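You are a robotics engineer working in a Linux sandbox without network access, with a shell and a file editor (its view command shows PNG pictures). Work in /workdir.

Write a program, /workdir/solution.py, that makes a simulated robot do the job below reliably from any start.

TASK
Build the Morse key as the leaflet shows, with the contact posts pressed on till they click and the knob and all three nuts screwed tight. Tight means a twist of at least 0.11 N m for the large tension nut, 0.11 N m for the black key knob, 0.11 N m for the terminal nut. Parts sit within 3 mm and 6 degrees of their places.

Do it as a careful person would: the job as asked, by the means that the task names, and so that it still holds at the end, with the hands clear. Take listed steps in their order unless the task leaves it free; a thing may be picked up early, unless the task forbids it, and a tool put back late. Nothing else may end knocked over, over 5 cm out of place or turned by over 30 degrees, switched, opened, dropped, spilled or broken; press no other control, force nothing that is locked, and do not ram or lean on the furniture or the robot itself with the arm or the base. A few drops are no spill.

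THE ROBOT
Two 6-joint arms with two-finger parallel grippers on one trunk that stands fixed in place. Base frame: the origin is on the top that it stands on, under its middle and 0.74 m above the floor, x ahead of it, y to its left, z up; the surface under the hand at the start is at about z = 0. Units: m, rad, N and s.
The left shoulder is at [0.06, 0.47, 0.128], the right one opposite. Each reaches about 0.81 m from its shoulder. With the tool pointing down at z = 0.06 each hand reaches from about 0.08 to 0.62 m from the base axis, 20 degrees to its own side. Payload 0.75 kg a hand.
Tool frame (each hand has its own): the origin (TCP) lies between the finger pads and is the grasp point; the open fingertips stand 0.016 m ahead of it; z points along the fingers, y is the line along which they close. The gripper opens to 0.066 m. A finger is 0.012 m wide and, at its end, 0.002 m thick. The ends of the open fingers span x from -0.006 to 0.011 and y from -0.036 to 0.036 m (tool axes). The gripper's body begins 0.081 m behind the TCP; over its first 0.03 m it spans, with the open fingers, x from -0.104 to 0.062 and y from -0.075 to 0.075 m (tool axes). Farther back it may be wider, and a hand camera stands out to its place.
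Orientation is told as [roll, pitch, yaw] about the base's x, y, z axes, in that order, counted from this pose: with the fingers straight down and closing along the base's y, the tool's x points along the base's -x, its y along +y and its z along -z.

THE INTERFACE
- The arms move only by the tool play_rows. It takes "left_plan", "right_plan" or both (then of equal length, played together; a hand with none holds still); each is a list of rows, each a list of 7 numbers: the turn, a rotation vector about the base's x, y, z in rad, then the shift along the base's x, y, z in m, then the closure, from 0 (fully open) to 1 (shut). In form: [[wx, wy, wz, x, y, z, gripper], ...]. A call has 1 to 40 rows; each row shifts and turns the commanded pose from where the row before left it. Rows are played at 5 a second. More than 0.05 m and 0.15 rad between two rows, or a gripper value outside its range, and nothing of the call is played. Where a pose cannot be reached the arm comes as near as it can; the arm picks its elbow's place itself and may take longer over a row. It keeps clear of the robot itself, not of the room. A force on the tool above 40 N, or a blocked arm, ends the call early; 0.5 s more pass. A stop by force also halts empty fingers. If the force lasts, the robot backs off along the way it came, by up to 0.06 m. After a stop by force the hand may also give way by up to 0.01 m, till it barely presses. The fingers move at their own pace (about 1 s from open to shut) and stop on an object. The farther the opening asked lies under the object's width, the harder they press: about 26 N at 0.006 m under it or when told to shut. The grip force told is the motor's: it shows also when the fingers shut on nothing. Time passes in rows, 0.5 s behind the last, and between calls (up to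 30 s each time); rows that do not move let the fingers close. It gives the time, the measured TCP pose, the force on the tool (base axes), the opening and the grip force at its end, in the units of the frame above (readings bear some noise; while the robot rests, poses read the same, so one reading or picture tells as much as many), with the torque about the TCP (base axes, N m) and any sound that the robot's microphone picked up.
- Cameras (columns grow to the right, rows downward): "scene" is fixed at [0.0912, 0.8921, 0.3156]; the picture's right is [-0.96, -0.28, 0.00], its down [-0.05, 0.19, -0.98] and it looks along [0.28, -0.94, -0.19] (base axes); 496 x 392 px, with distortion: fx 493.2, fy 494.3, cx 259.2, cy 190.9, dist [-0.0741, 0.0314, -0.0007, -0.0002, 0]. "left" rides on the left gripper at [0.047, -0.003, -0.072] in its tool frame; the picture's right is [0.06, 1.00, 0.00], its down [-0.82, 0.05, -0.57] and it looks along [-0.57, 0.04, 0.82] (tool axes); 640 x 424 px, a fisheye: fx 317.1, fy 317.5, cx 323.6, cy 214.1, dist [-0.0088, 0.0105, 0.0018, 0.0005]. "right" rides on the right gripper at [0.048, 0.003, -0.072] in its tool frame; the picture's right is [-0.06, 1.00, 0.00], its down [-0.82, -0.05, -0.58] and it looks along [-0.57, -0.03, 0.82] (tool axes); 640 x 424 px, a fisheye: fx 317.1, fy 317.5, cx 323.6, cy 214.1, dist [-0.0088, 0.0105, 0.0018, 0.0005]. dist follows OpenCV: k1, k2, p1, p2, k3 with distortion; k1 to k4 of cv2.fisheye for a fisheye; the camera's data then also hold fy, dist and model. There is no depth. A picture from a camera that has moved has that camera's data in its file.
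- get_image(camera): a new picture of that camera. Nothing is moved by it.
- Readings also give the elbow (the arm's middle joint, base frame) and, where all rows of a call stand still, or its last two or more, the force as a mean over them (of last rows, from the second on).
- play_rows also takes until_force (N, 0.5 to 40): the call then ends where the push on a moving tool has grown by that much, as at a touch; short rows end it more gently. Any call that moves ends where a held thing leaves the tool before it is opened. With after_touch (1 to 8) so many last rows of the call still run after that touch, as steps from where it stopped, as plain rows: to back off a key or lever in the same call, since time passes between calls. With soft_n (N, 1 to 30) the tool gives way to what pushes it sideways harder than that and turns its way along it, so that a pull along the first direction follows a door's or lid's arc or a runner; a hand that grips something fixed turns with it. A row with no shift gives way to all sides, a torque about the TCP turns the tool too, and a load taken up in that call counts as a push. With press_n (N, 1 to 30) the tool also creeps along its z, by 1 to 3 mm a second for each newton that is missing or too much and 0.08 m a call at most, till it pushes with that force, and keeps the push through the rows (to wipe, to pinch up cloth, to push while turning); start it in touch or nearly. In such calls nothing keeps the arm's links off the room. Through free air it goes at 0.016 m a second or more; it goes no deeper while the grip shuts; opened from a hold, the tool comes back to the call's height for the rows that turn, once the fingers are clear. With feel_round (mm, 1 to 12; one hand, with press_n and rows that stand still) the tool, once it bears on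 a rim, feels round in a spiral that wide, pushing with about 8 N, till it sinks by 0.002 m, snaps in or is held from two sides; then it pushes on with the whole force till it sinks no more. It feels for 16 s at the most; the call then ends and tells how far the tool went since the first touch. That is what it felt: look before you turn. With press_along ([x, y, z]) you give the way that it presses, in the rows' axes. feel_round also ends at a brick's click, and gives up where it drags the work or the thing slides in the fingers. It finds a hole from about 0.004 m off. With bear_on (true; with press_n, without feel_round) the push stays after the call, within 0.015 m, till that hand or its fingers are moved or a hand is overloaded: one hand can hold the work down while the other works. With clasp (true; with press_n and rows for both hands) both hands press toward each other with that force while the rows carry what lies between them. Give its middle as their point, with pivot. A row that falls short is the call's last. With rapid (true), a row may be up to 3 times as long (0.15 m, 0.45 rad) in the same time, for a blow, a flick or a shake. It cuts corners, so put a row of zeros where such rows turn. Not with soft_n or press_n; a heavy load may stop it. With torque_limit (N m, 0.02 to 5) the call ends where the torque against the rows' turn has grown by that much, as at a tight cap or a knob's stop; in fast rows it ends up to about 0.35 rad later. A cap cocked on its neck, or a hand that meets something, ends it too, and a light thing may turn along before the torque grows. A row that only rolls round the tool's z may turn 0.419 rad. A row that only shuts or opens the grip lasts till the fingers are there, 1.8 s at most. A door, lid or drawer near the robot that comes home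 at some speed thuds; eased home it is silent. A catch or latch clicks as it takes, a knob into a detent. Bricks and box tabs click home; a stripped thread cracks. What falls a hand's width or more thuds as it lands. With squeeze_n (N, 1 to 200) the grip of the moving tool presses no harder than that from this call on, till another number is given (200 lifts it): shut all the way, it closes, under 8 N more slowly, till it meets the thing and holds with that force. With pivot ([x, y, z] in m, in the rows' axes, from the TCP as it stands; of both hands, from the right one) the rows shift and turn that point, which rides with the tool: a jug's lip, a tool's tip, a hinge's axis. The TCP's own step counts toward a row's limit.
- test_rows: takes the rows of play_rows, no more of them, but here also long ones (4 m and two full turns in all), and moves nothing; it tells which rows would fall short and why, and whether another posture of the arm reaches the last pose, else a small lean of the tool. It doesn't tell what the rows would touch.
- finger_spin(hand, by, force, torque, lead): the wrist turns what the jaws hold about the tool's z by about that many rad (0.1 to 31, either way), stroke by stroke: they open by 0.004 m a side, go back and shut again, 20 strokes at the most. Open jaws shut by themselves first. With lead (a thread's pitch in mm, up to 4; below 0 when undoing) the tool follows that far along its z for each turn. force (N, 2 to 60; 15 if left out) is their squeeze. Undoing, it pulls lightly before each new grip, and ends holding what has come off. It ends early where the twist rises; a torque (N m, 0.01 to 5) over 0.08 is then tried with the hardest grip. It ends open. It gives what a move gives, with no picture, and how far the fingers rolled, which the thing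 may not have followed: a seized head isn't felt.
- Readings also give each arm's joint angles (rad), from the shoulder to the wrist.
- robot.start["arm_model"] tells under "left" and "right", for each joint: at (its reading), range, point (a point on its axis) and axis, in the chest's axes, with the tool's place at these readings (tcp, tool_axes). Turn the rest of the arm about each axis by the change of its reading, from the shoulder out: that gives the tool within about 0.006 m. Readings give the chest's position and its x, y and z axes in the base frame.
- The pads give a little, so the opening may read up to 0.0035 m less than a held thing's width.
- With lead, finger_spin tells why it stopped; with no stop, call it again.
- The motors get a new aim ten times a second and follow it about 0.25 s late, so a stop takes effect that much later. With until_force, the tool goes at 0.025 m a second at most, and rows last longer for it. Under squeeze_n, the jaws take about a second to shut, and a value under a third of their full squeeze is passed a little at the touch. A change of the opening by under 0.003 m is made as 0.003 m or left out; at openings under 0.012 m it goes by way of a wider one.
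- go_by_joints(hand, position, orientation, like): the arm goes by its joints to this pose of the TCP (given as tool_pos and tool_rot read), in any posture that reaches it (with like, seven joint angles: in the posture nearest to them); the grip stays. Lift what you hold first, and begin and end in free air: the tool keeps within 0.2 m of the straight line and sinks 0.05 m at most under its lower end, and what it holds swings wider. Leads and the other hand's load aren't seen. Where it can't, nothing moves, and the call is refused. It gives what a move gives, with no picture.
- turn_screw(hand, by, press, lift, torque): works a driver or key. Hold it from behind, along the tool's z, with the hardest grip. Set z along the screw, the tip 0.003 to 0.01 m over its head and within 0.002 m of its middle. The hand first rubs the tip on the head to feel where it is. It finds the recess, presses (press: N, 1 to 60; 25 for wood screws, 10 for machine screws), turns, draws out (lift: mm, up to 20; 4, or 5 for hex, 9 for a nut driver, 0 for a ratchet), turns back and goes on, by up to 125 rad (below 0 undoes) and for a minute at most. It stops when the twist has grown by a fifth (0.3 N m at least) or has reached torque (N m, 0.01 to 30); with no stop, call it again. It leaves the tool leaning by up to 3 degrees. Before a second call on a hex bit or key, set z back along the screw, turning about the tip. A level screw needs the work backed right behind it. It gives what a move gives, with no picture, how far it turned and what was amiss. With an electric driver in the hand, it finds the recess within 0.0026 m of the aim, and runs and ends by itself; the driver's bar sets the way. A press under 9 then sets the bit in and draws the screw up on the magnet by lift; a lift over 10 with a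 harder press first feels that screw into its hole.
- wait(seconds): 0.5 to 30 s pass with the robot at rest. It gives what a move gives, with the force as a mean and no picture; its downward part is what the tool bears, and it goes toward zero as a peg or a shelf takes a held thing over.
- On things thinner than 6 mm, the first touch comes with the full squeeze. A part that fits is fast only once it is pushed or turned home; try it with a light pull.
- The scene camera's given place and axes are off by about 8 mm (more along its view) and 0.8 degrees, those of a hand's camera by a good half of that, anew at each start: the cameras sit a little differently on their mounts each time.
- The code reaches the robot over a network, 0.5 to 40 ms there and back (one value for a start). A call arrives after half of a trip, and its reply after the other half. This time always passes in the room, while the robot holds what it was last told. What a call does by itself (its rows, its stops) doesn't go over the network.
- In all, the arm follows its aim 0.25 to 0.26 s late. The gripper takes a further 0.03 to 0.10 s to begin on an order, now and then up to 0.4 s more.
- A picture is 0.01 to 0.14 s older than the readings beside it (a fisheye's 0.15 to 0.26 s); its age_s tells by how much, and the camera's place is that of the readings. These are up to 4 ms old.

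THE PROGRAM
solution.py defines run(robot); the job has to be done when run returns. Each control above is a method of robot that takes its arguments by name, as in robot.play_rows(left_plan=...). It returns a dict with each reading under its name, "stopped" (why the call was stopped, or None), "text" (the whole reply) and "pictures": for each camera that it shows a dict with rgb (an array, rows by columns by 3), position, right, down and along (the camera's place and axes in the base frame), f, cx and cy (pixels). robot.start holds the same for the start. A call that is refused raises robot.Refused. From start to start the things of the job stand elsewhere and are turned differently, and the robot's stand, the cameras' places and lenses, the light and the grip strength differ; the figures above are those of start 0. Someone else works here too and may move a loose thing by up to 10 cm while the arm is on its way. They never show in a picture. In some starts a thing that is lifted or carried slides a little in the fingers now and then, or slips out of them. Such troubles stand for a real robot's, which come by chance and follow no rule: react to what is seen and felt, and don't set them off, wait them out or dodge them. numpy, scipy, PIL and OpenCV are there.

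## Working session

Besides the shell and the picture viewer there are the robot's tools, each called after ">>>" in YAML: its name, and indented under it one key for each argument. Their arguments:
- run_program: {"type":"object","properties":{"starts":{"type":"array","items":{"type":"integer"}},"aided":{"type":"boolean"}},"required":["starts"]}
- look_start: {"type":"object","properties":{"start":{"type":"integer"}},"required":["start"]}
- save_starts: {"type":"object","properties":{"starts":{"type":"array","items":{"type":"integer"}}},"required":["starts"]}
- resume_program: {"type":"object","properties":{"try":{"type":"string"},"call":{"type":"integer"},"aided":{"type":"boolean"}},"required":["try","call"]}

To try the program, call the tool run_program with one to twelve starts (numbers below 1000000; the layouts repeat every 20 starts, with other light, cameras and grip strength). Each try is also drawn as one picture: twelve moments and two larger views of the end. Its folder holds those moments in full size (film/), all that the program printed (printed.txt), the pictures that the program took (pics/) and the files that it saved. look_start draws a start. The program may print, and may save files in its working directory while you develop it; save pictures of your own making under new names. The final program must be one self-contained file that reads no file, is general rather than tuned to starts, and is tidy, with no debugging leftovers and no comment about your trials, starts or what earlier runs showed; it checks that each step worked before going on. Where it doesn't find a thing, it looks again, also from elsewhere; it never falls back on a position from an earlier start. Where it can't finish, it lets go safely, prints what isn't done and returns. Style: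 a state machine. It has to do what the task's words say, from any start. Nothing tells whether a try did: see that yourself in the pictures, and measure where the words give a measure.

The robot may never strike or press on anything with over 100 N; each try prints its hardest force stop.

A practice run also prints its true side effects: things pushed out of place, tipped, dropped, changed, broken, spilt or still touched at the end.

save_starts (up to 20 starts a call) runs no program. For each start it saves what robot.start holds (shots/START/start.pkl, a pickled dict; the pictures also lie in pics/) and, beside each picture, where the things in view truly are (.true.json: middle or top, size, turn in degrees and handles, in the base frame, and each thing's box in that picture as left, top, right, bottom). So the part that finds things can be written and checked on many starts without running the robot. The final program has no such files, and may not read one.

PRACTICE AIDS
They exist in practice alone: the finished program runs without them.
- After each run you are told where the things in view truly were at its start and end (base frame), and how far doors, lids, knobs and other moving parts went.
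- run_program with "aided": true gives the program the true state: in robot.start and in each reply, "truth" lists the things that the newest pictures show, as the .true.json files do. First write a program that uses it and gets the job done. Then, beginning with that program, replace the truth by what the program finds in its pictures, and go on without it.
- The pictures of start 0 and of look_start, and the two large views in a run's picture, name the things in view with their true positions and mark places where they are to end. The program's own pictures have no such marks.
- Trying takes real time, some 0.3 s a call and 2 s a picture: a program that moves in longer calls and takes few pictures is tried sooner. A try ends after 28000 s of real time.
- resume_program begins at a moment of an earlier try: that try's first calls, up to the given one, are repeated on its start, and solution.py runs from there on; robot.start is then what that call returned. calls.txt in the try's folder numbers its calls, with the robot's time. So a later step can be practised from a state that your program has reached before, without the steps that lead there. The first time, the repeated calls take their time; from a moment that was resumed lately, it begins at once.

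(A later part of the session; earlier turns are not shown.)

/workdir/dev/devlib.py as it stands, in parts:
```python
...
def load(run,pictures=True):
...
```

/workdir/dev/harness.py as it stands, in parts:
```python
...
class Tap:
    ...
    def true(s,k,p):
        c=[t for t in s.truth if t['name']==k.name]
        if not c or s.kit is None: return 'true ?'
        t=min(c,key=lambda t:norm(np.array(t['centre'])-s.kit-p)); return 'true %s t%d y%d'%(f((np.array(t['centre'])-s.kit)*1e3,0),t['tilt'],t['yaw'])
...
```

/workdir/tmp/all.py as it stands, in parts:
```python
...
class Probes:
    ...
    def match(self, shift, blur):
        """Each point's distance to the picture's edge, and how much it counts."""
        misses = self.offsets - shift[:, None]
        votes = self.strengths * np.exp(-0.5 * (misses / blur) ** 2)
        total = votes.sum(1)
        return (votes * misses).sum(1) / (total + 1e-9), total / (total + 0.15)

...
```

```bash
cd /workdir && awk '/^INSPECT knob/{p=1} /^SCREW knob/{p=0} p' runs/021_start0/trace.txt | cut -c1-170 | head -70; echo ...; tail -22 runs/021_start0/trace.txt | cut -c1-170
```

```text
INSPECT knob call 520 sim 664 real 1301 cpu 42
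   #522 reg True [0.0 -0.0 -0.0 0.1 -0.3 0.0] base [0.9 0.9 -0.4]
   #524 reg True [0.1 -0.2 0.1 0.2 -1.2 0.1] base [0.7 1.0 -0.5]
   review True knob 0.97 post 0.22 nut 0.11 [-24.0 -140.5 24.5] t0 d65 true [-24 -140 24] t0 y8
PLAN knob call 524 sim 672 real 1312 cpu 42
   plan Rfit 0.1(0,2>3)
PICK knob call 524 sim 672 real 1312 cpu 42
   #527 reg True [0.0 -0.1 0.1 -0.5 -0.5 0.3] base [0.7 1.7 -0.5]
   confirm 0.90 [-24.5 -142.3 26.4] t0 d-155 by [-0.5 -1.8 1.9] true [-24 -140 24] t0 y8
   settle True 3 [-0.1 -0.0 0.0 0.2 -0.3 -0.1]
   grip 26.4 25.6
CARRY knob call 533 sim 687 real 1332 cpu 43
   held 0.67 [-0.2 1.3 -0.0 1.6 0.1 -1.7] gap 26.4 [-72.3 2.3 98.6] t1 d151 true [-71 5 95] t1 y17
   #535 reg True [0.1 -0.0 0.1 0.3 0.8 -0.5] base [0.6 1.5 -0.4]
   fit lever 0.61 [-0.3 0.3 -0.4 0.2 -1.1 -0.0] [-8.1 0.6 60.6] t1 d-1 true [-9 1 60] t1 y-91
INSERT knob call 535 sim 689 real 1337 cpu 43
   settle True 1 [0.4 -0.2 0.3 -0.5 0.7 0.6]
   held 0.67 [0.1 -0.2 0.0 -0.0 -0.0 -0.1] gap 26.4 [-71.2 1.8 89.1] t2 d-149 true [-70 4 86] t3 y17
   #538 reg True [0.1 -0.0 0.0 -0.1 0.3 0.2] base [0.6 1.5 -0.4]
   fit lever 0.61 [0.2 0.1 1.0 -0.7 0.2 -0.1] [-8.8 0.8 60.5] t1 d0 true [-9 1 60] t1 y-91
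   settle True 2 [-0.1 -0.4 0.0 0.0 0.1 -0.5]
    push [-0 -0 -2] [-0.0 0.1 -0.1] F [6.0, 15.9, 18.7]
   lower 2 [0.1 -0.0 0.1 -0.6 -0.3 2.4] F [6.0, 15.9, 18.7] 
   held 0.70 [0.4 0.4 0.2 -0.0 -0.1 -0.0] gap 26.4 [-72.3 -1.7 84.3] t1 d125 true [-71 0 81] t1 y18
   #544 reg True [0.0 -0.0 0.0 0.0 -0.0 -0.0] base [0.1 0.7 0.0]
   fit lever 0.47 [-0.0 -0.1 -0.3 1.3 0.1 0.1] [-8.0 0.0 60.6] t1 d1 true [-9 0 60] t1 y-90
   SETBACK the black key knob did not go onto its pin
INSERT knob call 544 sim 697 real 1364 cpu 43
   settle True 1 [0.3 -0.0 0.2 -1.0 -0.5 -1.4]
   held 0.68 [-0.3 0.3 0.3 0.0 0.0 0.1] gap 26.4 [-71.7 -1.3 87.0] t1 d-134 true [-70 1 84] t2 y18
   #547 reg True [-0.0 -0.1 -0.0 0.3 -0.0 0.1] base [0.1 0.7 0.0]
   fit lever 0.51 [-0.0 0.1 -0.0 -0.5 -0.0 -0.1] [-8.5 -0.0 60.6] t1 d1 true [-9 0 60] t1 y-90
   settle True 0 [0.3 0.2 -0.1 -0.2 -0.4 -0.8]
    push [-0 -0 -2] [0.0 0.0 -0.0] F [-3.3, -7.9, 7.8]
   lower 2 [0.0 -0.0 -0.0 -0.5 -0.3 2.4] F [-3.3, -7.9, 7.8] 
   held 0.70 [0.0 0.4 -0.2 -0.1 -0.0 0.2] gap 26.4 [-71.8 -2.7 86.8] t1 d133 true [-71 -1 83] t1 y18
   #551 reg True [-0.0 0.1 -0.0 -0.1 -0.2 -0.1] base [-0.1 -0.4 0.8]
   fit lever 0.52 [-0.0 0.0 -0.5 0.2 -0.1 0.0] [-8.5 -1.3 60.6] t1 d1 true [-9 -1 60] t1 y-90
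   SETBACK the black key knob did not go onto its pin
INSERT knob call 551 sim 702 real 1385 cpu 43
   settle True 1 [-0.1 -0.1 -0.1 0.4 -0.9 -0.2]
   held 0.68 [0.2 0.1 -0.0 0.0 -0.0 0.0] gap 26.4 [-70.7 -4.2 88.3] t1 d-170 true [-70 -2 85] t2 y18
   #554 reg True [0.1 -0.1 0.1 0.1 0.1 0.2] base [-0.2 -0.4 0.8]
   fit lever 0.52 [0.0 0.1 -0.2 -0.5 -0.2 -0.1] [-9.1 -1.6 60.5] t1 d1 true [-9 -1 60] t1 y-90
   settle True 4 [0.0 -0.1 0.0 0.0 0.4 1.1]
    push [-0 -0 -2] [0.0 -0.1 -2.8] F [3.6, 7.3, 12.9]
   lower 2 [0.4 0.0 -0.1 0.4 2.0 2.2] F [3.6, 7.3, 12.9] 
   held 0.70 [0.1 7.3 -0.0 0.7 -0.0 -0.3] gap 26.4 [-72.5 -3.7 92.8] t7 d66 true [-72 -2 89] t7 y17
   #562 reg True [-0.0 0.1 -0.0 0.0 -0.2 -0.2] base [-0.0 -0.5 0.8]
   fit lever 0.56 [-0.0 -0.0 0.1 0.3 0.2 0.0] [-8.6 -1.5 60.5] t1 d1 true [-9 -1 60] t1 y-90
   SETBACK the black key knob did not go onto its pin
INSERT knob call 562 sim 712 real 1411 cpu 43
   settle True 1 [0.3 -0.4 -0.1 -0.2 -0.4 -0.7]
   held 0.73 [-0.3 0.1 -0.3 0.0 0.0 0.0] gap 26.4 [-70.9 -2.1 87.9] t1 d-146 true [-70 1 85] t2 y17
   #565 reg True [0.1 -0.1 0.1 0.1 0.4 0.0] base [-0.2 -0.4 0.8]
   fit lever 0.68 [0.4 0.1 -0.3 -0.4 -0.3 -0.2] [-9.2 -1.8 60.4] t1 d1 true [-9 -1 60] t1 y-90
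   settle True 0 [-0.1 -0.3 0.6 0.3 0.3 0.0]
    push [-0 -0 -2] [0.2 0.4 -0.4] F [5.5, 12.3, 14.5]
   lower 2 [0.9 -0.5 -0.1 1.9 2.5 5.3] F [5.5, 12.3, 14.5] 
   held 0.71 [-0.2 7.1 0.0 0.5 0.0 -0.5] gap 26.4 [-72.7 -3.2 94.5] t6 d60 true [-71 -1 92] t6 y16
   #569 reg True [0.0 -0.0 -0.0 0.2 -0.1 -0.4] base [-0.3 -0.5 0.8]
   fit lever 0.64 [0.2 -0.2 -0.2 0.3 0.2 0.0] [-9.0 -1.7 60.4] t2 d0 true [-9 -1 60] t1 y-90
   SETBACK the black key knob did not go onto its pin
INSERT knob call 569 sim 719 real 1435 cpu 44
   settle True 1 [-0.3 -0.0 -0.0 -0.2 -0.4 -0.4]
   held 0.72 [0.0 -0.1 -0.1 -0.1 -0.0 0.1] gap 26.4 [-72.8 -2.9 87.7] t2 d-145 true [-72 0 86] t1 y16
   #572 reg True [0.1 -0.1 -0.1 -0.1 0.5 0.2] base [-0.2 -0.4 0.8]
   fit lever 0.62 [-0.1 -0.1 -0.3 0.1 -0.2 0.1] [-8.9 -1.8 60.4] t2 d0 true [-9 -1 60] t1 y-90
   settle True 0 [-0.1 -0.1 0.4 -0.3 -0.0 0.4]
    push [-0 -0 -2] [0.2 0.3 -0.3] F [0.9, 5.2, 12.0]
...
   roll 0.41 tw 0.07 gap 26.4 [-0.0 0.2 0.0] at 5.94 lag 15
   roll 0.41 tw 0.10 gap 26.4 [0.2 0.2 -0.0] at 6.01 lag 15
   roll 0.41 tw 0.27 gap 26.4 [0.2 0.1 -0.0] at 6.07 lag 27
TIGHTEN knob call 748 sim 900 real 1882 cpu 45
   #750 reg True [-0.0 -0.1 2.2 -1.9 6.2 0.6] base [-0.1 -3.8 1.1]
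   fit lever 0.49 [-0.2 -0.2 -3.0 0.6 -1.2 0.1] [-6.6 -5.7 60.4] t1 d-3 true [-9 -1 60] t1 y-90
   fit knob 0.70 [-0.5 -0.7 -0.0 -3.1 -1.0 2.0] [-72.1 -3.5 78.7] t1 d179 true [-72 -1 75] t1 y-5
   settle False 7 [1.8 -1.5 -0.0 -0.4 0.5 0.2]
   grip 26.4 25.7
   roll 0.41 tw 0.31 gap 26.6 [-0.0 0.1 -0.3] at 6.14 lag 24
TIGHTEN knob call 761 sim 912 real 1901 cpu 45
   #763 reg True [-0.1 0.0 0.3 -0.6 1.6 0.2] base [-0.6 -2.2 1.1]
   fit lever 0.43 [0.0 0.0 -0.2 -0.0 -0.0 0.0] [-7.0 -4.2 60.4] t1 d-3 true [-9 -1 60] t1 y-90
   fit knob 0.68 [-0.8 -0.5 0.0 -2.5 -0.8 2.0] [-71.8 -1.5 78.7] t1 d153 true [-72 -1 75] t1 y-20
   settle False 7 [1.8 -1.2 0.0 0.8 -0.5 0.6]
   grip 26.6 26.5
   roll 0.41 tw 0.31 gap 26.5 [-0.7 0.1 -0.1] at 6.20 lag 28
CHECK knob call 775 sim 924 real 1920 cpu 45
   #777 reg True [-0.1 -0.1 0.1 -0.2 0.3 0.6] base [0.3 -1.6 1.1]
   fit lever 0.63 [-0.3 0.2 2.4 -1.2 1.2 -0.2] [-7.2 -2.4 60.3] t0 d-1 true [-9 -1 60] t1 y-90
   fit knob 0.69 [-0.4 -1.1 -0.0 -2.9 0.8 2.5] [-72.7 -0.7 79.3] t1 d174 true [-72 -1 75] t1 y-20
halt done 6 GIVE_UP sim 926 real 1924 cpu 46 mem 207
```

```bash
cd /workdir && cat > dev/screws.py <<'E'
"""screws.py trace...: twists per stroke in hundredths."""
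import sys,re
for fn in sys.argv[1:]:
    out=[];cur=None
    for l in open(fn):
        m=re.match(r'(SCREW|TIGHTEN|CHECK|INSERT) (nut|tnut|knob)',l)
        if m:
            if m[1]=='INSERT':
                if cur!=m[2] or out[-1].endswith('CHECK'): out.append('\n  '+m[2]+':')
                cur=m[2]; out.append('i')
            else: out.append({'SCREW':'|','TIGHTEN':' T','CHECK':' CHECK'}[m[1]])
        m=re.match(r'   roll (\S+) tw (\S+) gap (\S+) .* at (\S+) lag',l)
        if m: last=m[4]; out.append('%d '%round(float(m[2])*100) if float(m[2])<.115 else '%d@%s '%(round(float(m[2])*100),m[4]))
        if 'SETBACK' in l and cur: out.append('!')
    print(fn.split('/')[1],''.join(out))
E
python3 dev/screws.py runs/021_start{8,12,14,5,6,10,11,13,19}/trace.txt
```

```text
021_start8 
  tnut:i|3 |8 |1 5 0 7 6 5 7 6 6 7 3 4 3 4 |8 8 1 5 5 3 7 7 5 5 7 7 8 5 |7 7 3 8 8 5 3 4 4 3 3 2 7 3 |-1 8 1 6 2 6 5 0 6 3 7 2 -3 0 |7 2 2 2 0 5 4 3 0 3 0 6 10 8 |7 12@6.38  T30@6.45  T41@6.51  CHECK!!!!!!
  knob:i!i!i|1 |4 |2 4 0 5 2 3 7 4 4 5 9 3 6 3 |3 2 5 6 4 8 1 5 8 4 4 4 2 1 |4 4 3 1 5 5 7 3 2 3 5 8 5 4 |5 1 3 6 5 7 4 3 8 6 4 2 -1 4 
021_start12 
  tnut:i|2 |3 |1 8  T6  T8 |6 5 2 0 6 5 5 2 4 2 4 7 4 2 |10 3 8 4 6 3 4 5 7 1 6 7 5 3 |0 1 3 3 2 4 1 8 5 4 3 0 3 4 |3 9 4 4 1 4 5 7 7 5 8 6 3 6 |5 3 5 3 5 5 6 4 1 4 7 11  T18@6.48  T30@6.55  CHECK
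  knob:i|-4 |1 |9  T3  T1 |4 1 10  T6  T2 |3 6 6 6 5 6 3 2 0 3 1 3 1 3 |5 8 8 9 6 8 9 5 5 4 7 5 4 -2 |4 6 2 2 1 3 2 3 9 3 2 12@4.89  T8  T3 |5 7 7 10  T2  T9 
021_start14 
  tnut:i|1 |3 |0 5 6 4 8 3 6 6 2 2 3 2 3 6 |3 1 5 1 2 7 4 5 5 4 4 7 7 3 |4 4 0 4 2 4 3 7 0 2 3 6 3 1 |4 5 4 3 6 4 6 5 6 8 5 1 6 6 |3 3 5 3 3 0 3 5 -1 -1 3 5 1 1 |5 6 8 19@6.51  T30@6.58  T28@6.64  CHECK
  knob:i!i!i|6 |4 |!|!|!|!|!|!|!|!|!|!|!
021_start5 
  nut:i|7 |0 |-5 |-1 |1 |9  T6  T8  T2 |6  T2  T-1 |0 0 11  T3  T2 |-1 1 3 1 2 5 2 8  T-5  T-1 |1 7  T8  T8  T11  T0 |1 5 12@6.84  T9  T21@6.97  T23@7.04  T2  T23@7.17  CHECK
021_start6 
021_start10 
  nut:i|!|3 |2 |-1 |1 |4 |2 4 5 2 8 6 4 5 |6 6 4 0 4 3 6 5 13@5.93  T15@6.00  T11  T6  T21@6.19  T20@6.26  CHECK
021_start11 
  nut:i|5 |0 |1 |0 |0 |2 |8  T5  T5 |3 7  T12@5.28  T4  T-2 |11  T7  T6 |2 1 7  T8  T3 |8  T6  T5 |7 9  T9  T10  T19@6.45  T28@6.52  T11  CHECK
021_start13 
  nut:i!i!i|5 |-1 |2 |2 |9  T3  T6 |-1 4 5 3 6 0 5 2 6 3 |6 6 2 2 6 4 1 3 11  T32@6.13  T9  T31@6.26  CHECK
021_start19 
  nut:i!i!i!i!i|1 |5 |4 |-1 |4 |3 4 3 3 5 10  T6  T5 |3 6 2 7 4 8 4 2 7 17@6.00  T34@6.06  T16@6.13  CHECK
```

```bash
cd /workdir && for s in 19 13; do echo == $s; awk '/^PICK nut/{p=1} /^SCREW nut/{p=0} p' runs/021_start$s/trace.txt | sed -E 's/ real [0-9]+ cpu [0-9]+//' | grep -v SETBACK | cut -c1-150 | tail -48; done; grep -h -A12 '"black key knob"' shots/0/pics/*left*.true.json | tr -d ' \n' | cut -c1-300
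```

```text
== 19
   held 0.66 [0.7 1.4 -0.1 0.4 -0.1 -1.4] gap 15.7 [56.7 -37.2 72.7] t2 d-30 true [58 -39 71] t0 y148
   #277 reg True [-0.1 0.3 0.0 1.6 -0.4 0.4] base [0.6 -0.5 0.0]
INSERT nut call 277 sim 431
   settle True 2 [0.2 0.2 0.1 -0.6 0.6 -0.5]
   held 0.69 [0.1 0.3 -0.2 0.2 -0.0 -0.3] gap 15.7 [58.4 -37.9 60.1] t1 d-40 true [59 -40 58] t2 y148
   #281 reg True [0.0 -0.1 -0.0 0.6 0.2 -0.1] base [0.6 -0.4 -0.0]
   settle True 4 [0.1 0.4 -0.0 0.1 -0.3 1.1]
    push [-0 -0 -2] [-0.0 0.3 -0.2] F [7.9, -10.3, 5.3]
   lower 2 [-0.2 -0.2 -0.0 -0.6 1.0 4.0] F [7.9, -10.3, 5.3] 
   held 0.70 [0.2 1.1 0.1 0.1 -0.0 -0.1] gap 15.4 [57.9 -36.6 58.6] t2 d-55 true [58 -39 56] t1 y149
   #289 reg True [-0.1 -0.0 -0.1 -0.4 -0.3 -0.1] base [0.7 -0.1 -0.2]
INSERT nut call 289 sim 441
   settle True 0 [0.3 0.0 0.3 0.8 -0.9 -0.7]
   held 0.71 [0.2 -0.0 -0.1 0.1 -0.0 -0.1] gap 15.4 [59.8 -39.5 59.7] t0 d-41 true [61 -41 58] t2 y149
   #291 reg True [-0.1 -0.0 -0.0 0.1 0.1 0.1] base [0.7 -0.2 -0.3]
   settle True 1 [0.3 0.2 0.3 0.2 0.3 -0.6]
    push [-0 -0 -2] [-0.1 -0.2 -0.0] F [15.1, -23.4, 5.8]
   lower 2 [-0.8 -0.3 -0.4 0.1 -0.9 5.7] F [15.1, -23.4, 5.8] 
   held 0.69 [0.1 2.4 0.1 0.2 -0.0 -0.1] gap 15.4 [59.0 -39.1 67.9] t2 d-53 true [60 -41 66] t1 y151
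   #296 reg True [-0.0 0.0 -0.1 -0.4 -0.3 0.0] base [0.6 -0.5 -0.3]
INSERT nut call 296 sim 447
   settle True 0 [-0.0 -0.4 -0.0 0.4 -0.1 -0.5]
   held 0.74 [0.2 0.2 0.1 0.1 -0.0 -0.2] gap 15.4 [59.2 -40.0 60.0] t0 d-145 true [61 -42 58] t2 y151
   #298 reg True [-0.1 -0.1 -0.0 0.5 0.1 -0.2] base [0.6 -0.6 -0.3]
   settle True 1 [-0.2 -0.1 -0.2 0.1 -0.3 0.2]
    push [-0 -0 -2] [0.3 -0.4 -0.1] F [7.2, -11.0, 12.8]
   lower 2 [-0.7 -0.4 0.2 1.2 -1.4 4.9] F [7.2, -11.0, 12.8] 
   held 0.76 [-0.5 3.6 0.2 -0.1 0.1 -0.1] gap 15.4 [59.1 -41.6 68.6] t3 d-65 true [60 -43 67] t3 y153
   #303 reg True [-0.1 -0.0 -0.0 -0.2 0.1 -0.1] base [0.6 -0.4 -0.4]
INSERT nut call 303 sim 453
   settle True 0 [0.0 0.1 0.2 0.8 0.5 -0.9]
   held 0.75 [-0.8 -0.0 0.2 -0.0 0.1 0.1] gap 15.4 [60.3 -37.7 59.3] t1 d-145 true [62 -39 58] t1 y153
   #305 reg True [-0.0 -0.1 -0.1 0.4 -0.0 -0.0] base [0.7 -0.4 -0.4]
   settle True 6 [0.1 -0.6 0.0 -0.4 -0.5 -0.1]
    push [-0 -0 -2] [0.1 -0.1 -0.5] F [4.8, -7.5, 14.4]
   lower 2 [-0.4 -0.4 -0.1 -0.6 -1.2 3.1] F [4.8, -7.5, 14.4] 
   held 0.70 [0.1 4.4 -0.0 0.2 -0.0 -0.2] gap 15.4 [59.2 -39.2 68.7] t4 d-56 true [60 -40 67] t5 y155
   #315 reg True [-0.1 0.0 0.0 0.1 0.3 0.0] base [0.5 -0.6 -0.4]
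INSERT nut call 315 sim 464
   settle True 1 [0.3 -0.0 0.0 -0.7 -0.2 -1.4]
   held 0.72 [-0.2 0.3 0.1 0.2 0.0 -0.4] gap 15.4 [56.9 -39.3 59.2] t1 d-97 true [58 -41 57] t1 y155
   #318 reg True [-0.1 -0.0 -0.1 0.3 -0.1 -0.3] base [0.7 -0.7 -0.5]
   settle True 2 [0.6 -0.2 0.1 -0.2 0.3 -0.5]
    push [-0 -0 -2] [-0.2 0.9 -2.8] F [0.7, -2.0, 7.0]
   lower 2 [0.0 -0.1 -0.0 0.7 0.8 -0.3] F [0.7, -2.0, 7.0] 
    push [-0 -0 -2] [-0.0 0.0 -0.1] F [5.0, -7.5, 15.3]
    push [-0 -0 -2] [0.1 -0.1 -0.3] F [4.9, -5.4, 17.2]
   lower 3 [-0.2 -0.0 0.2 0.7 0.7 0.7] F [4.9, -5.4, 17.2] 
== 13
PICK nut call 197 sim 318
   #200 reg True [0.0 -0.2 -0.1 -1.0 -0.6 -2.1] base [1.0 0.2 0.3]
   confirm 1.12 [-102.0 65.0 16.6] t0 d-87 by [0.3 -0.9 0.1] true [-102 65 17] t0 y69
   settle True 0 [-0.3 -0.0 0.0 0.3 -0.6 0.3]
   grip 15.4 32.9
CARRY nut call 203 sim 332
   held 0.68 [0.0 0.7 0.0 1.0 0.0 -0.6] gap 15.4 [60.6 -36.2 62.1] t1 d72 true [61 -35 61] t0 y60
   #205 reg True [0.1 0.0 0.1 1.0 -0.2 0.0] base [0.9 0.1 0.3]
INSERT nut call 205 sim 335
   settle False 3 [0.1 0.2 0.1 -0.1 -0.9 0.4]
   held 0.68 [-0.3 0.6 0.0 0.2 0.1 -0.3] gap 15.4 [59.4 -38.9 61.0] t1 d20 true [59 -38 60] t1 y60
   #210 reg True [-0.0 -0.0 0.0 -0.0 0.0 -0.3] base [0.9 0.1 0.2]
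   settle False 7 [0.4 0.8 0.1 -0.8 1.5 -1.0]
    push [-0 -0 -2] [0.3 0.2 0.0] F [15.4, 22.2, 5.7]
   lower 2 [0.6 -0.5 -0.2 0.2 1.6 5.0] F [15.4, 22.2, 5.7] 
   held 0.68 [0.1 0.1 0.0 0.1 -0.0 -0.1] gap 15.4 [60.0 -40.0 62.4] t0 d86 true [60 -39 62] t1 y59
   #221 reg True [0.0 0.1 -0.0 0.1 -0.2 0.3] base [0.9 -0.2 0.2]
INSERT nut call 221 sim 349
   settle True 2 [-0.2 0.0 0.0 -0.6 0.4 -1.3]
   held 0.69 [-0.0 0.0 0.0 -0.0 0.0 0.0] gap 15.4 [59.0 -37.8 59.0] t0 d74 true [59 -36 58] t1 y60
   #225 reg True [0.0 -0.0 -0.0 0.0 -0.1 -0.2] base [0.9 -0.3 0.2]
   settle True 0 [-0.2 0.0 -0.0 -0.5 0.4 -0.9]
    push [-0 -0 -2] [-0.1 -0.2 -0.3] F [10.0, 16.8, 10.3]
   lower 2 [0.5 -0.3 0.0 0.2 0.7 3.8] F [10.0, 16.8, 10.3] 
   held 0.67 [0.0 -0.3 0.0 -0.1 -0.0 0.1] gap 15.4 [59.5 -39.1 64.5] t0 d-117 true [59 -38 64] t1 y60
   #229 reg True [-0.0 0.0 0.0 -0.1 0.1 0.0] base [0.9 -0.1 0.2]
INSERT nut call 229 sim 355
   settle True 0 [-0.0 0.0 -0.1 0.3 -0.1 0.5]
   held 0.68 [-0.0 0.0 -0.0 -0.0 -0.0 0.1] gap 15.4 [59.9 -39.1 60.8] t0 d26 true [60 -38 60] t1 y60
   #231 reg True [0.0 -0.0 0.0 0.2 -0.1 0.2] base [0.9 -0.0 0.2]
   settle True 1 [0.1 0.2 -0.1 0.2 0.2 0.4]
   lower 1 [0.0 0.0 0.1 -0.5 0.3 0.3] F [1.3, 0.2, 4.9] 
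    push [-0 -0 -2] [-0.0 -0.0 -0.0] F [6.1, 11.8, 14.6]
    push [-0 -0 -2] [0.0 0.1 -0.1] F [6.5, 10.7, 16.5]
    push [-0 -0 -2] [0.4 0.3 -0.6] F [5.6, 11.1, 16.8]
   lower 4 [0.3 -0.1 0.1 -0.3 0.6 0.6] F [5.6, 11.1, 16.8] 
{"time_s":0.0,"things":[{"name":"brassbearingcradle","centre":[0.495,0.172,0.027],"size":[0.06,0.02,0.033],"yaw":-175.0,"tilt":0,"foot_top_z":[0.01,0.043],"box":[141,159,169,192]},{"name":"coilspring","centre":[0.444,0.303,0.02],"size":[0.012,0.012,0.02],"yaw":-106.0,"tilt":0,"foot_top_z":[0.01,0.03
```

```bash
cd /workdir && cat src/c_vision.py src/g_scene.py; ls runs/021_start0/pics | tail -5
```

```text
# --------------------------------------------------------------------------
# Pictures, and fitting shapes to the edges in them
# --------------------------------------------------------------------------

OPPONENT = np.array([[0.3, 0.5, 0.2], [0.9, -0.9, 0.0], [0.3, 0.3, -0.6]], np.float32)
PEAKS = 4


class View:
    """A fisheye picture with the pose of its camera."""

    def __init__(self, picture):
        self.rgb = picture["rgb"]
        self.focal = np.array([picture["f"], picture.get("fy", picture["f"])])
        self.centre = np.array([picture["cx"], picture["cy"]])
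        self.lens = np.array(picture["dist"][:4])
        axes = np.array([picture["right"], picture["down"], picture["along"]]).T
        self.told = pose(picture["position"], Rotation.from_matrix(axes).as_matrix())
        self.camera = self.told
        rows, columns = np.indices(self.rgb.shape[:2])
        self.free = (np.hypot(columns - self.centre[0], rows - self.centre[1]) < 1.05 * self.focal[0]).astype(np.uint8)

    def pixels(self, local):
        """Where points given in the camera's frame show."""
        off = np.hypot(local[..., 0], local[..., 1]) + 1e-12
        angle = np.arctan2(off, local[..., 2])
        square, k = np.minimum(angle * angle, 1.7), self.lens
        scale = angle * (1 + square * (k[0] + square * (k[1] + square * (k[2] + square * k[3])))) / off
        return local[..., :2] * scale[..., None] * self.focal + self.centre

    def project(self, points):
        return self.pixels((np.asarray(points, float) - self.camera[:3, 3]) @ self.camera[:3, :3])

    def rays(self, pixels):
        flat = (np.asarray(pixels, float) - self.centre) / self.focal
        radius = np.linalg.norm(flat, axis=-1, keepdims=True) + 1e-12
        angle, k = radius, self.lens
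        for _ in range(5):
            square = angle * angle
            angle = radius / (1 + square * (k[0] + square * (k[1] + square * (k[2] + square * k[3]))))
        return np.concatenate([flat / radius * np.sin(angle), np.cos(angle)], -1) @ self.camera[:3, :3].T

    def on_level(self, pixels, height):
        rays = self.rays(pixels)
        return self.camera[:3, 3] + rays * ((height - self.camera[2, 3]) / np.minimum(rays[..., 2:], -1e-3))

    def sample(self, image, pixels):
        grid = np.clip(np.atleast_2d(pixels), -9, 9999).astype(np.float32)
        found = cv2.remap(image, grid.reshape(len(grid), -1, 2), None, cv2.INTER_LINEAR)
        return found.reshape(np.shape(pixels)[:-1] + image.shape[2:])

    def shows(self, pixels):
        return self.sample(self.free, pixels) > 0 if len(pixels) else np.zeros(0, bool)


def any_contrast(slope, level):
    return np.linalg.norm(slope @ OPPONENT.T, axis=-1) / (1.0 + 0.02 * level.mean(-1))


def darker_inside(slope, level):
    return slope.mean(-1) / (2.0 + 0.06 * level.mean(-1))


def brighter_inside(slope, level):
    return -darker_inside(slope, level)


def greener_outside(slope, level):
    red, green = level[..., 0] + 4, level[..., 1] + 4
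    return (slope[..., 1] / green - slope[..., 0] / red) / 0.02


class Probes:
    """Edge points of a shape in one picture, each with the picture's edges found across it."""

    def __init__(self, view, shape, local, span, contrast=any_contrast, screens=(), chosen=None):
        self.view = view
        eye = inverse(local)[:3, 3]
        index = shape.seen_from(eye, contrast is not any_contrast)
        if chosen is not None:
            index = index[chosen[index]]
        index = index[view.shows(view.pixels(apply(local, shape.edges[index, 0])))]
        for screen, screen_local in screens:
            back = inverse(screen_local)
            index = index[~screen.hides(apply(back @ local, shape.edges[index, 0]), back[:3, 3])]
        edges = shape.edges[index]
        self.index, self.points = index, edges[:, 0]
        self.pixels = view.pixels(apply(local, self.points))
        along = unit(view.pixels(apply(local, self.points + 1e-4 * edges[:, 1])) - self.pixels)
        outward = view.pixels(apply(local, self.points + 1e-4 * (edges[:, 2] + edges[:, 3]))) - self.pixels
        self.across = along[:, ::-1] * (1, -1)
        self.across *= np.where((self.across * outward).sum(1) < 0, -1, 1)[:, None]
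        self.offsets = np.zeros((len(index), PEAKS))
        self.strengths = np.zeros((len(index), PEAKS))
        if len(index):
            self._search(along, span, contrast)

    def _search(self, along, span, contrast):
        stride = max(1.0, span / 14)
        steps = np.arange(-math.ceil(span / stride) - 2, math.ceil(span / stride) + 3) * stride
        line = self.pixels[:, None] + steps[None, :, None] * self.across[:, None]
        values = np.mean([self.view.sample(self.view.rgb, line + side * along[:, None]) for side in (-1.2, 0, 1.2)], 0)
        slope = (values[:, 2:] - values[:, :-2]) / 2
        level = (values[:, 2:] + values[:, 1:-1] + values[:, :-2]) / 3
        free = self.view.shows(line)
        strength = contrast(slope, level)
        before, here, after = strength[:, :-2], strength[:, 1:-1], strength[:, 2:]
        peak = (here > before) & (here >= after) & (here > 0) & free[:, :-4] & free[:, 4:]
        size = np.linalg.norm(slope @ OPPONENT.T, axis=-1) if contrast is not greener_outside else strength
        bend = np.minimum(size[:, :-2] - 2 * size[:, 1:-1] + size[:, 2:], -1e-6)
        places = steps[2:-2] + stride * np.clip((size[:, :-2] - size[:, 2:]) / (2 * bend), -0.9, 0.9)
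        here = np.where(peak, here, 0.0)
        best = np.argsort(-here, axis=1)[:, :PEAKS]
        self.offsets = np.take_along_axis(places, best, 1)
        strongest = np.take_along_axis(here, best, 1)
        self.strengths = strongest ** 2 / (strongest ** 2 + 1.0 + (0.25 * strongest[:, :1]) ** 2)

    def shift(self, local):
        """How far across its edge each point lies from where it was probed."""
        return ((self.view.pixels(apply(local, self.points)) - self.pixels) * self.across).sum(1)

    def match(self, shift, blur):
        """Each point's distance to the picture's edge, and how much it counts."""
        misses = self.offsets - shift[:, None]
        votes = self.strengths * np.exp(-0.5 * (misses / blur) ** 2)
        total = votes.sum(1)
        return (votes * misses).sum(1) / (total + 1e-9), total / (total + 0.15)

    def support(self, shift, blur=0.9):
        return (self.strengths * np.exp(-0.5 * ((self.offsets - shift[:, None]) / blur) ** 2)).max(1)


def adjust(probe, place, start, spread, spans=(10, 4), centre=None):
    """Fit numbers to edges.

    place(numbers) gives shapes' poses in their cameras' frames, probe(poses, span) their Probes;
    spread tells how far each number is expected to lie from centre.
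    Returns the numbers, their covariance and the support of each edge point.
    """
    numbers = np.array(start, float)
    centre = numbers.copy() if centre is None else centre
    prior = np.diag(1 / np.square(spread)) if np.ndim(spread) == 1 else np.linalg.inv(spread)
    for span in spans:
        poses = place(numbers)
        probes = probe(poses, span)
        nudged = [place(numbers + 1e-5 * e) for e in np.eye(len(numbers))]
        slopes = np.vstack([np.stack([p.shift(n[i]) for n in nudged], 1) for i, p in enumerate(probes)]) / 1e-5
        cuts = np.cumsum([len(p.points) for p in probes])[:-1]
        step = np.zeros(len(numbers))
        for blur in np.repeat(np.geomspace(0.45 * span, max(0.7, 0.12 * span), 4), 2):
            found = [p.match(s, blur) for p, s in zip(probes, np.split(slopes @ step, cuts))]
            misses, weights = (np.concatenate(x) for x in zip(*found))
            weighted = slopes.T * (weights / (1.0 + blur * blur))
            information = weighted @ slopes + prior
            step += np.linalg.solve(information, weighted @ misses + prior @ (centre - numbers - step))
        support = [p.support(s) for p, s in zip(probes, np.split(slopes @ step, cuts))]
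        numbers = numbers + step
    return numbers, np.linalg.inv(information), support


# --------------------------------------------------------------------------
# Finding the kit, and the camera's pose from it
# --------------------------------------------------------------------------


def locate_board(views):
    """The board's x, y and turn in the frame of the cameras' poses."""
    cell, half = 0.005, 130
    axis = (np.arange(2 * half + 1) - half) * cell
    x, y = np.meshgrid(axis, axis, indexing="ij")
    green, dark = np.zeros(x.shape, np.float32), np.zeros(x.shape, np.float32)
    for view in views:
        pixels = view.project(np.stack([x + 0.35, y, np.full(x.shape, 0.015)], -1))
        shown = view.shows(pixels) & (np.abs(x) < 0.25)
        colour = view.sample(view.rgb, pixels) + 4.0
        hue, light = np.log(colour[..., 1] / colour[..., 0]), np.log(colour.mean(-1))
        if shown.sum() > 200:
            green += shown * np.clip((hue - np.mean(np.percentile(hue[shown], (20, 90)))) / 0.08, -1, 1)
            dark += shown * np.clip((np.median(light[shown]) - light) / 0.4, 0, 1)
    best = (-np.inf, None)
    x, y = x[50:-50, 50:-50], y[50:-50, 50:-50]
    for angle in np.arange(-20, 21, 4) * DEG:
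        along, across = np.abs(x * math.cos(angle) + y * math.sin(angle)), np.abs(y * math.cos(angle) - x * math.sin(angle))
        on_board = np.maximum(along - BOARD_HALF[0], across - BOARD_HALF[1])
        on_base = np.maximum(along - BASE_HALF[0], across - BASE_HALF[1])
        edge = np.sign(on_board) * (np.abs(on_board) < 0.04)
        spot = 3.0 * (on_base < 0) - 1.5 * ((on_base > 0) & (on_base < 0.04))
        score = sum(cv2.matchTemplate(image, pattern.astype(np.float32), cv2.TM_CCORR)
                    for image, pattern in ((green, edge), (dark, spot)))
        i, j = np.unravel_index(score.argmax(), score.shape)
        best = max(best, (score[i, j], (0.35 + (i - 50) * cell, (j - 50) * cell, angle)))
    return best[1]


def register(view, screens=()):
    """Measure the poses of hand and base from a picture; screens are shapes that may hide the edges."""
    hand, calibration = view.hand, view.hand.calibration
    H = calibration.expect(hand, view.q)
    expected, tool, base = H @ calibration.cover @ H.T, calibration.tool(hand, view.q), calibration.numbers[BASE_PLACE].copy()
    variance = np.diag(expected)
    doubt = math.sqrt(variance[3:8].sum()) / max(0.08, (tool @ hand.mount)[2, 3]) + math.sqrt(variance[:3].sum())
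    spans = [span for span in (70, 30, 12) if span < 5 * doubt * view.focal[0]] + [6, 3]

    def place(x):
        local = inverse(moved(tool, x[:6]) @ hand.mount)
        return [local] + [local @ flat_pose(base + x[6:])] * 2

    def probe(poses, span):
        hiding = [(shape, poses[0] @ T) for shape, T in screens]
        return [Probes(view, BOARD, poses[0], span, greener_outside, hiding + [(BASE, poses[1]), (FIXTURES, poses[0])]),
                Probes(view, BASE, poses[1], span, darker_inside, hiding + [(FITTINGS, poses[1])]),
                Probes(view, FITTINGS, poses[1], span, brighter_inside, hiding, np.full(len(FITTINGS.edges), span < 15))]

    step, cover, support = adjust(probe, place, np.zeros(9), expected, spans)
    support = np.concatenate(support)
    sound = len(support) > 20 and support.mean() > 0.4
    if sound:
        calibration.learn(H, step, cover)
    view.camera = calibration.tool(hand, view.q) @ hand.mount
    return sound
801_right.png
815_right.json
815_right.png
829_right.json
829_right.png
```

```bash
cd /workdir && cat > dev/heldz.py <<'E'
import sys,re,collections
import numpy as np
num=r'\[([^]]*)\]'
R=collections.defaultdict(list)
for fn in sys.argv[1:]:
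    st=None;cum=np.zeros(6);n=0;conf=None
    for l in open(fn):
        m=re.match(r'([A-Z_]+) (\w+) call',l)
        if m:
            st,k=m[1],m[2]
            if st=='PICK': cum=np.zeros(6);n=0
        m=re.match(r'   confirm \S+ %s.* true %s'%(num,num),l)
        if m: conf=float(m[1].split()[2])-float(m[2].split()[2])
        m=re.match(r'   held (\S+) %s gap \S+ %s.* true %s'%(num,num,num),l)
        if m:
            cum+=np.array(m[2].split(),float); 
            if st=='INSERT' and n==0:
                n=1; dz=float(m[3].split()[2])-float(m[4].split()[2])
                R[k].append((fn.split('/')[1][-2:].strip('t'),dz,dz+cum[5],cum[3],conf))
for k,v in R.items():
    print(k,' '.join('s%s:%.1f/%.1f/x%.1f/c%.1f'%x for x in v))
    print('    fit',np.mean([x[1] for x in v]).round(2),np.std([x[1] for x in v]).round(2),'pick',np.mean([x[2] for x in v]).round(2),np.std([x[2] for x in v]).round(2))
E
python3 dev/heldz.py runs/02[01]_start*/trace.txt; python3 - <<'E'
import json,glob
seen={}
for f in sorted(glob.glob('/workdir/shots/[02]/pics/*.true.json')):
    for t in json.load(open(f))['things']: seen[t['name']]=(t['size'],t['centre'][2],t['foot_top_z'],t['tilt'])
for k,v in seen.items(): print(k,v)
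E
```

```text
red s1:-0.6/0.1/x-0.5/c-0.2 s10:-0.6/-0.4/x-1.4/c-0.2 s11:-0.5/-0.5/x-0.3/c-0.1 s13:-1.1/-2.2/x0.5/c0.0 s19:-0.6/-0.5/x-1.0/c-0.2 s5:-0.4/0.7/x-0.1/c-0.2
    fit -0.63 0.22 pick -0.47 0.88
nut s1:1.5/-0.3/x0.4/c-0.3 s10:2.6/0.7/x1.9/c-0.3 s11:0.4/-0.7/x0.6/c-0.3 s13:1.0/0.1/x1.2/c-0.4 s19:2.1/0.4/x0.6/c-0.3 s5:1.0/-0.8/x0.9/c-0.3
    fit 1.43 0.74 pick -0.1 0.55
spring s2:-0.5/0.4/x-2.2/c-0.3 s0:-0.4/1.0/x1.1/c-0.1 s12:-0.8/-0.2/x0.4/c-0.2 s14:-4.1/-0.7/x-2.2/c-0.3 s18:-3.1/0.3/x-2.4/c-0.2 s4:0.3/0.7/x-0.1/c-0.1 s8:-3.7/1.4/x-3.1/c0.0
    fit -1.76 1.67 pick 0.41 0.66
cradle s2:0.0/0.2/x0.1/c-0.7 s0:1.7/0.4/x0.0/c-0.8 s12:0.5/0.3/x0.5/c-1.0 s14:0.7/-0.2/x0.1/c-0.4 s18:0.4/-1.2/x-0.3/c-0.5 s4:0.8/-0.2/x0.3/c-0.5 s8:0.0/3.9/x0.1/c-0.8
    fit 0.59 0.54 pick 0.46 1.49
lever s2:0.9/1.5/x0.0/c0.0 s0:-0.5/-0.7/x-1.4/c0.7 s12:-0.1/0.5/x0.8/c-0.2 s14:1.1/1.0/x-0.2/c-0.2 s4:-0.2/4.6/x-0.2/c-0.5 s8:-0.4/-0.2/x0.9/c-0.1
    fit 0.13 0.63 pick 1.12 1.72
plate s2:1.0/0.5/x-0.5/c0.2 s0:-0.3/-0.6/x-0.3/c0.2 s0:0.7/0.0/x0.1/c0.4 s12:-0.6/-1.2/x-0.2/c0.1 s14:0.3/-0.0/x-0.9/c0.0 s4:0.6/0.4/x0.9/c0.0 s8:0.6/0.2/x-0.3/c0.2
    fit 0.33 0.53 pick -0.1 0.56
post s3:0.4/-0.4/x0.0/c0.1 s10:1.5/0.2/x0.6/c0.1 s10:0.3/-0.5/x0.0/c0.1 s11:0.5/-0.1/x0.3/c0.2 s11:1.5/2.0/x0.4/c0.1 s13:0.7/0.4/x0.1/c0.0 s13:0.6/-0.9/x-1.0/c0.1 s19:0.2/-0.4/x-0.3/c0.0 s19:0.7/-0.5/x0.6/c0.1 s5:0.8/0.6/x-0.2/c0.0 s5:1.3/0.7/x0.2/c0.1 s6:1.5/0.9/x0.9/c0.2 s6:0.4/-1.4/x-0.8/c0.1
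    fit 0.8 0.46 pick 0.05 0.85
bush s0:0.6/0.6/x-0.6/c0.0 s12:0.2/-0.9/x-0.8/c0.0 s14:0.2/-0.3/x0.3/c-0.1 s8:0.2/0.3/x0.4/c0.0
    fit 0.3 0.17 pick -0.07 0.58
tnut s0:0.6/-0.6/x-0.4/c-0.3 s12:1.2/0.6/x0.4/c-0.4 s14:1.4/0.3/x0.3/c-0.4 s8:1.1/0.1/x-0.1/c-0.3
    fit 1.07 0.29 pick 0.1 0.44
knob s0:3.1/1.3/x1.6/c2.4 s12:2.0/1.0/x1.1/c2.1 s14:3.2/2.5/x0.6/c2.8 s8:3.1/2.2/x1.5/c1.9
    fit 2.85 0.49 pick 1.75 0.62Traceback (most recent call last):
  File "<stdin>", line 4, in <module>
KeyError: 'size'
```

```bash
cd /workdir && python3 - <<'E'
import json,glob
seen={}
for f in sorted(glob.glob('/workdir/shots/[02]/pics/*.true.json')):
    for t in json.load(open(f))['things']:
        if 'size' in t and not t.get('tilt'): seen[t['name']]=(t['size'],t['centre'][2],t['foot_top_z'])
for k,v in seen.items(): print(k,v)
E
cat src/b_shapes.py | sed -n 1,103p; ls runs/021_start0/pics | grep png | wc -l; grep -c get_image runs/021_start0/calls.txt; ls runs/021_start0/pics | head -8
```

```text
brass bearing cradle ([0.06, 0.02, 0.033], 0.027, [0.01, 0.043])
coil spring ([0.012, 0.012, 0.02], 0.02, [0.01, 0.03])
white bush ([0.016, 0.016, 0.008], 0.014, [0.01, 0.018])
brown finger plate ([0.04, 0.04, 0.004], 0.02, [0.018, 0.023])
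green collar ([0.015, 0.015, 0.01], 0.015, [0.01, 0.02])
red collar ([0.015, 0.015, 0.01], 0.015, [0.01, 0.02])
large tension nut ([0.022, 0.021, 0.013], 0.017, [0.01, 0.023])
black key knob ([0.027, 0.027, 0.028], 0.024, [0.01, 0.039])
terminal nut ([0.017, 0.016, 0.013], 0.017, [0.01, 0.023])
morse key base ([0.104, 0.156, 0.065], 0.043, [0.01, 0.075])
beige job board ([0.6, 0.28, 0.024], 0.012, [0.0, 0.024])
brass key lever ([0.034, 0.14, 0.024], 0.022, [0.01, 0.034])
# --------------------------------------------------------------------------
# Shapes: unions of convex solids, with points along their edges
# --------------------------------------------------------------------------

HULL_PLANES = 14


class Solid:
    """The convex body between two polygons (given in mm) with equally many corners."""

    def __init__(self, low, high, spacing=2.5):
        low, high = np.array(low, float) * MM, np.array(high, float) * MM
        self.corners = np.vstack([low, high])
        middle = self.corners.mean(0)
        low_next, high_next = np.roll(low, -1, 0), np.roll(high, -1, 0)
        spots = np.vstack([(low + high + low_next + high_next) / 4, low.mean(0), high.mean(0)])
        normals = unit(np.vstack([np.cross(high_next - low, high - low_next),
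                                  np.cross(low - spots[-2], low_next - spots[-2]).sum(0),
                                  np.cross(high - spots[-1], high_next - spots[-1]).sum(0)]))
        normals *= np.sign(((spots - middle) * normals).sum(1))[:, None]
        self.faces, self.normals, self.spots = [*np.stack([low, low_next, high_next, high], 1), low, high], normals, spots
        n = len(low)
        sides = np.arange(n)
        start, end = np.vstack([low, high, low]), np.vstack([low_next, high_next, high])
        counts = np.maximum(1, np.round(np.linalg.norm(end - start, axis=1) / MM / spacing + 0.013)).astype(int)
        edge = np.repeat(np.arange(3 * n), counts)
        share = np.concatenate([(np.arange(c) + 0.5) / c for c in counts])
        first = np.r_[sides, sides, sides]
        second = np.r_[np.full(n, n), np.full(n, n + 1), np.roll(sides, 1)]
        self.edges = np.stack([start[edge] + share[:, None] * (end - start)[edge], unit(end - start)[edge],
                               normals[first[edge]], normals[second[edge]]], 1)
        self.crease = (self.edges[:, 2] * self.edges[:, 3]).sum(1) < 0.9
        faces = np.r_[np.linspace(0, n, HULL_PLANES - 2, endpoint=False).astype(int), n, n + 1]
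        inset = (0.35 * MM + 0.036 * norm(low[0] - spots[-2]) * (faces < n) * (n > 12))
        self.planes = np.c_[normals[faces], (normals * spots).sum(1)[faces] - inset]


def circle(radius, centre, axis=Z, count=36):
    across = turn_onto(Z, axis)
    angles = np.arange(count) * 2 * math.pi / count
    return centre + 1.002 * radius * (np.outer(np.cos(angles), across[:, 0]) + np.outer(np.sin(angles), across[:, 1]))


def lathe(profile, at=(0, 0, 0), axis=Z, count=36):
    """Solids of revolution from (radius, height) points in mm."""
    at = np.array(at, float)
    return [Solid(circle(r0, at + axis * z0, axis, count), circle(r1, at + axis * z1, axis, count), 1.5)
            for (r0, z0), (r1, z1) in zip(profile, profile[1:]) if z1 > z0]


def block(x0, x1, y0, y1, z0, z1, spacing=2.5):
    outline = [(x0, y0), (x1, y0), (x1, y1), (x0, y1)]
    return [Solid([c + (z0,) for c in outline], [c + (z1,) for c in outline], spacing)]


def rim(radius, at, normal=Z):
    """The edge points of a hole's mouth in a face."""
    points = circle(radius, np.array(at, float), normal, 14) * MM
    along = unit(np.roll(points, -1, 0) - np.roll(points, 1, 0))
    normals = np.tile(normal, (len(points), 1))
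    return np.stack([points, along, normals, normals], 1)


class Shape:
    def __init__(self, solids, rims=()):
        self.solids, self.rims = solids, rims
        self.edges = np.concatenate([s.edges for s in solids] + list(rims))
        self.crease = np.concatenate([s.crease for s in solids] + [np.ones(len(r), bool) for r in rims])
        self.planes = np.array([s.planes for s in solids])
        self.corners = np.vstack([s.corners for s in solids])

    def hides(self, points, eye):
        """Which points the shape hides from the eye (all in the shape's own frame)."""
        normals = self.planes[..., :3]
        room = self.planes[..., 3:] - normals @ points.T
        rate = normals @ (eye - points).T
        reach = room / np.where(np.abs(rate) < 1e-12, 1e-12, rate)
        enters = np.where(rate < 0, reach, 0.0).max(1).clip(0)
        leaves = np.where(rate >= 0, reach, 1.0).min(1).clip(None, 1)
        return (leaves > enters).any(0)

    def seen_from(self, eye, outline_only=False):
        """Indices of the edge points that show."""
        sight = eye - self.edges[:, 0]
        first = (sight * self.edges[:, 2]).sum(1) > 0
        second = (sight * self.edges[:, 3]).sum(1) > 0
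        shown = first != second
        if not outline_only:
            shown |= first & second & self.crease
        index = np.flatnonzero(shown)
        return index[~self.hides(self.edges[index, 0], eye)]


def finger(side):
    """A finger in the tool's frame, with its gripping edge at y = 0."""
    def level(near, far, inner, outer, z):
        return [(near, side * inner, z), (far, side * inner, z), (far, side * outer, z), (near, side * outer, z)]
    blade = Solid(level(8.32, -1.81, 0, 1.15, 16), level(23.35, -27.31, 6.97, 30.63, -56), 1.5)
    root = Solid(level(17, -27, 7, 32, -54), level(26, -27, 7, 36, -76))
    return Shape([blade, root] + lathe([(11.5, 6), (11.5, 28)], (16.5, 0, -49), Y * side, 24))


FINGERS = {side: finger(side) for side in (-1, 1)}
128
125
000_left.json
000_left.png
000_right.json
000_right.png
000_scene.json
000_scene.png
003_left.json
003_left.png
```

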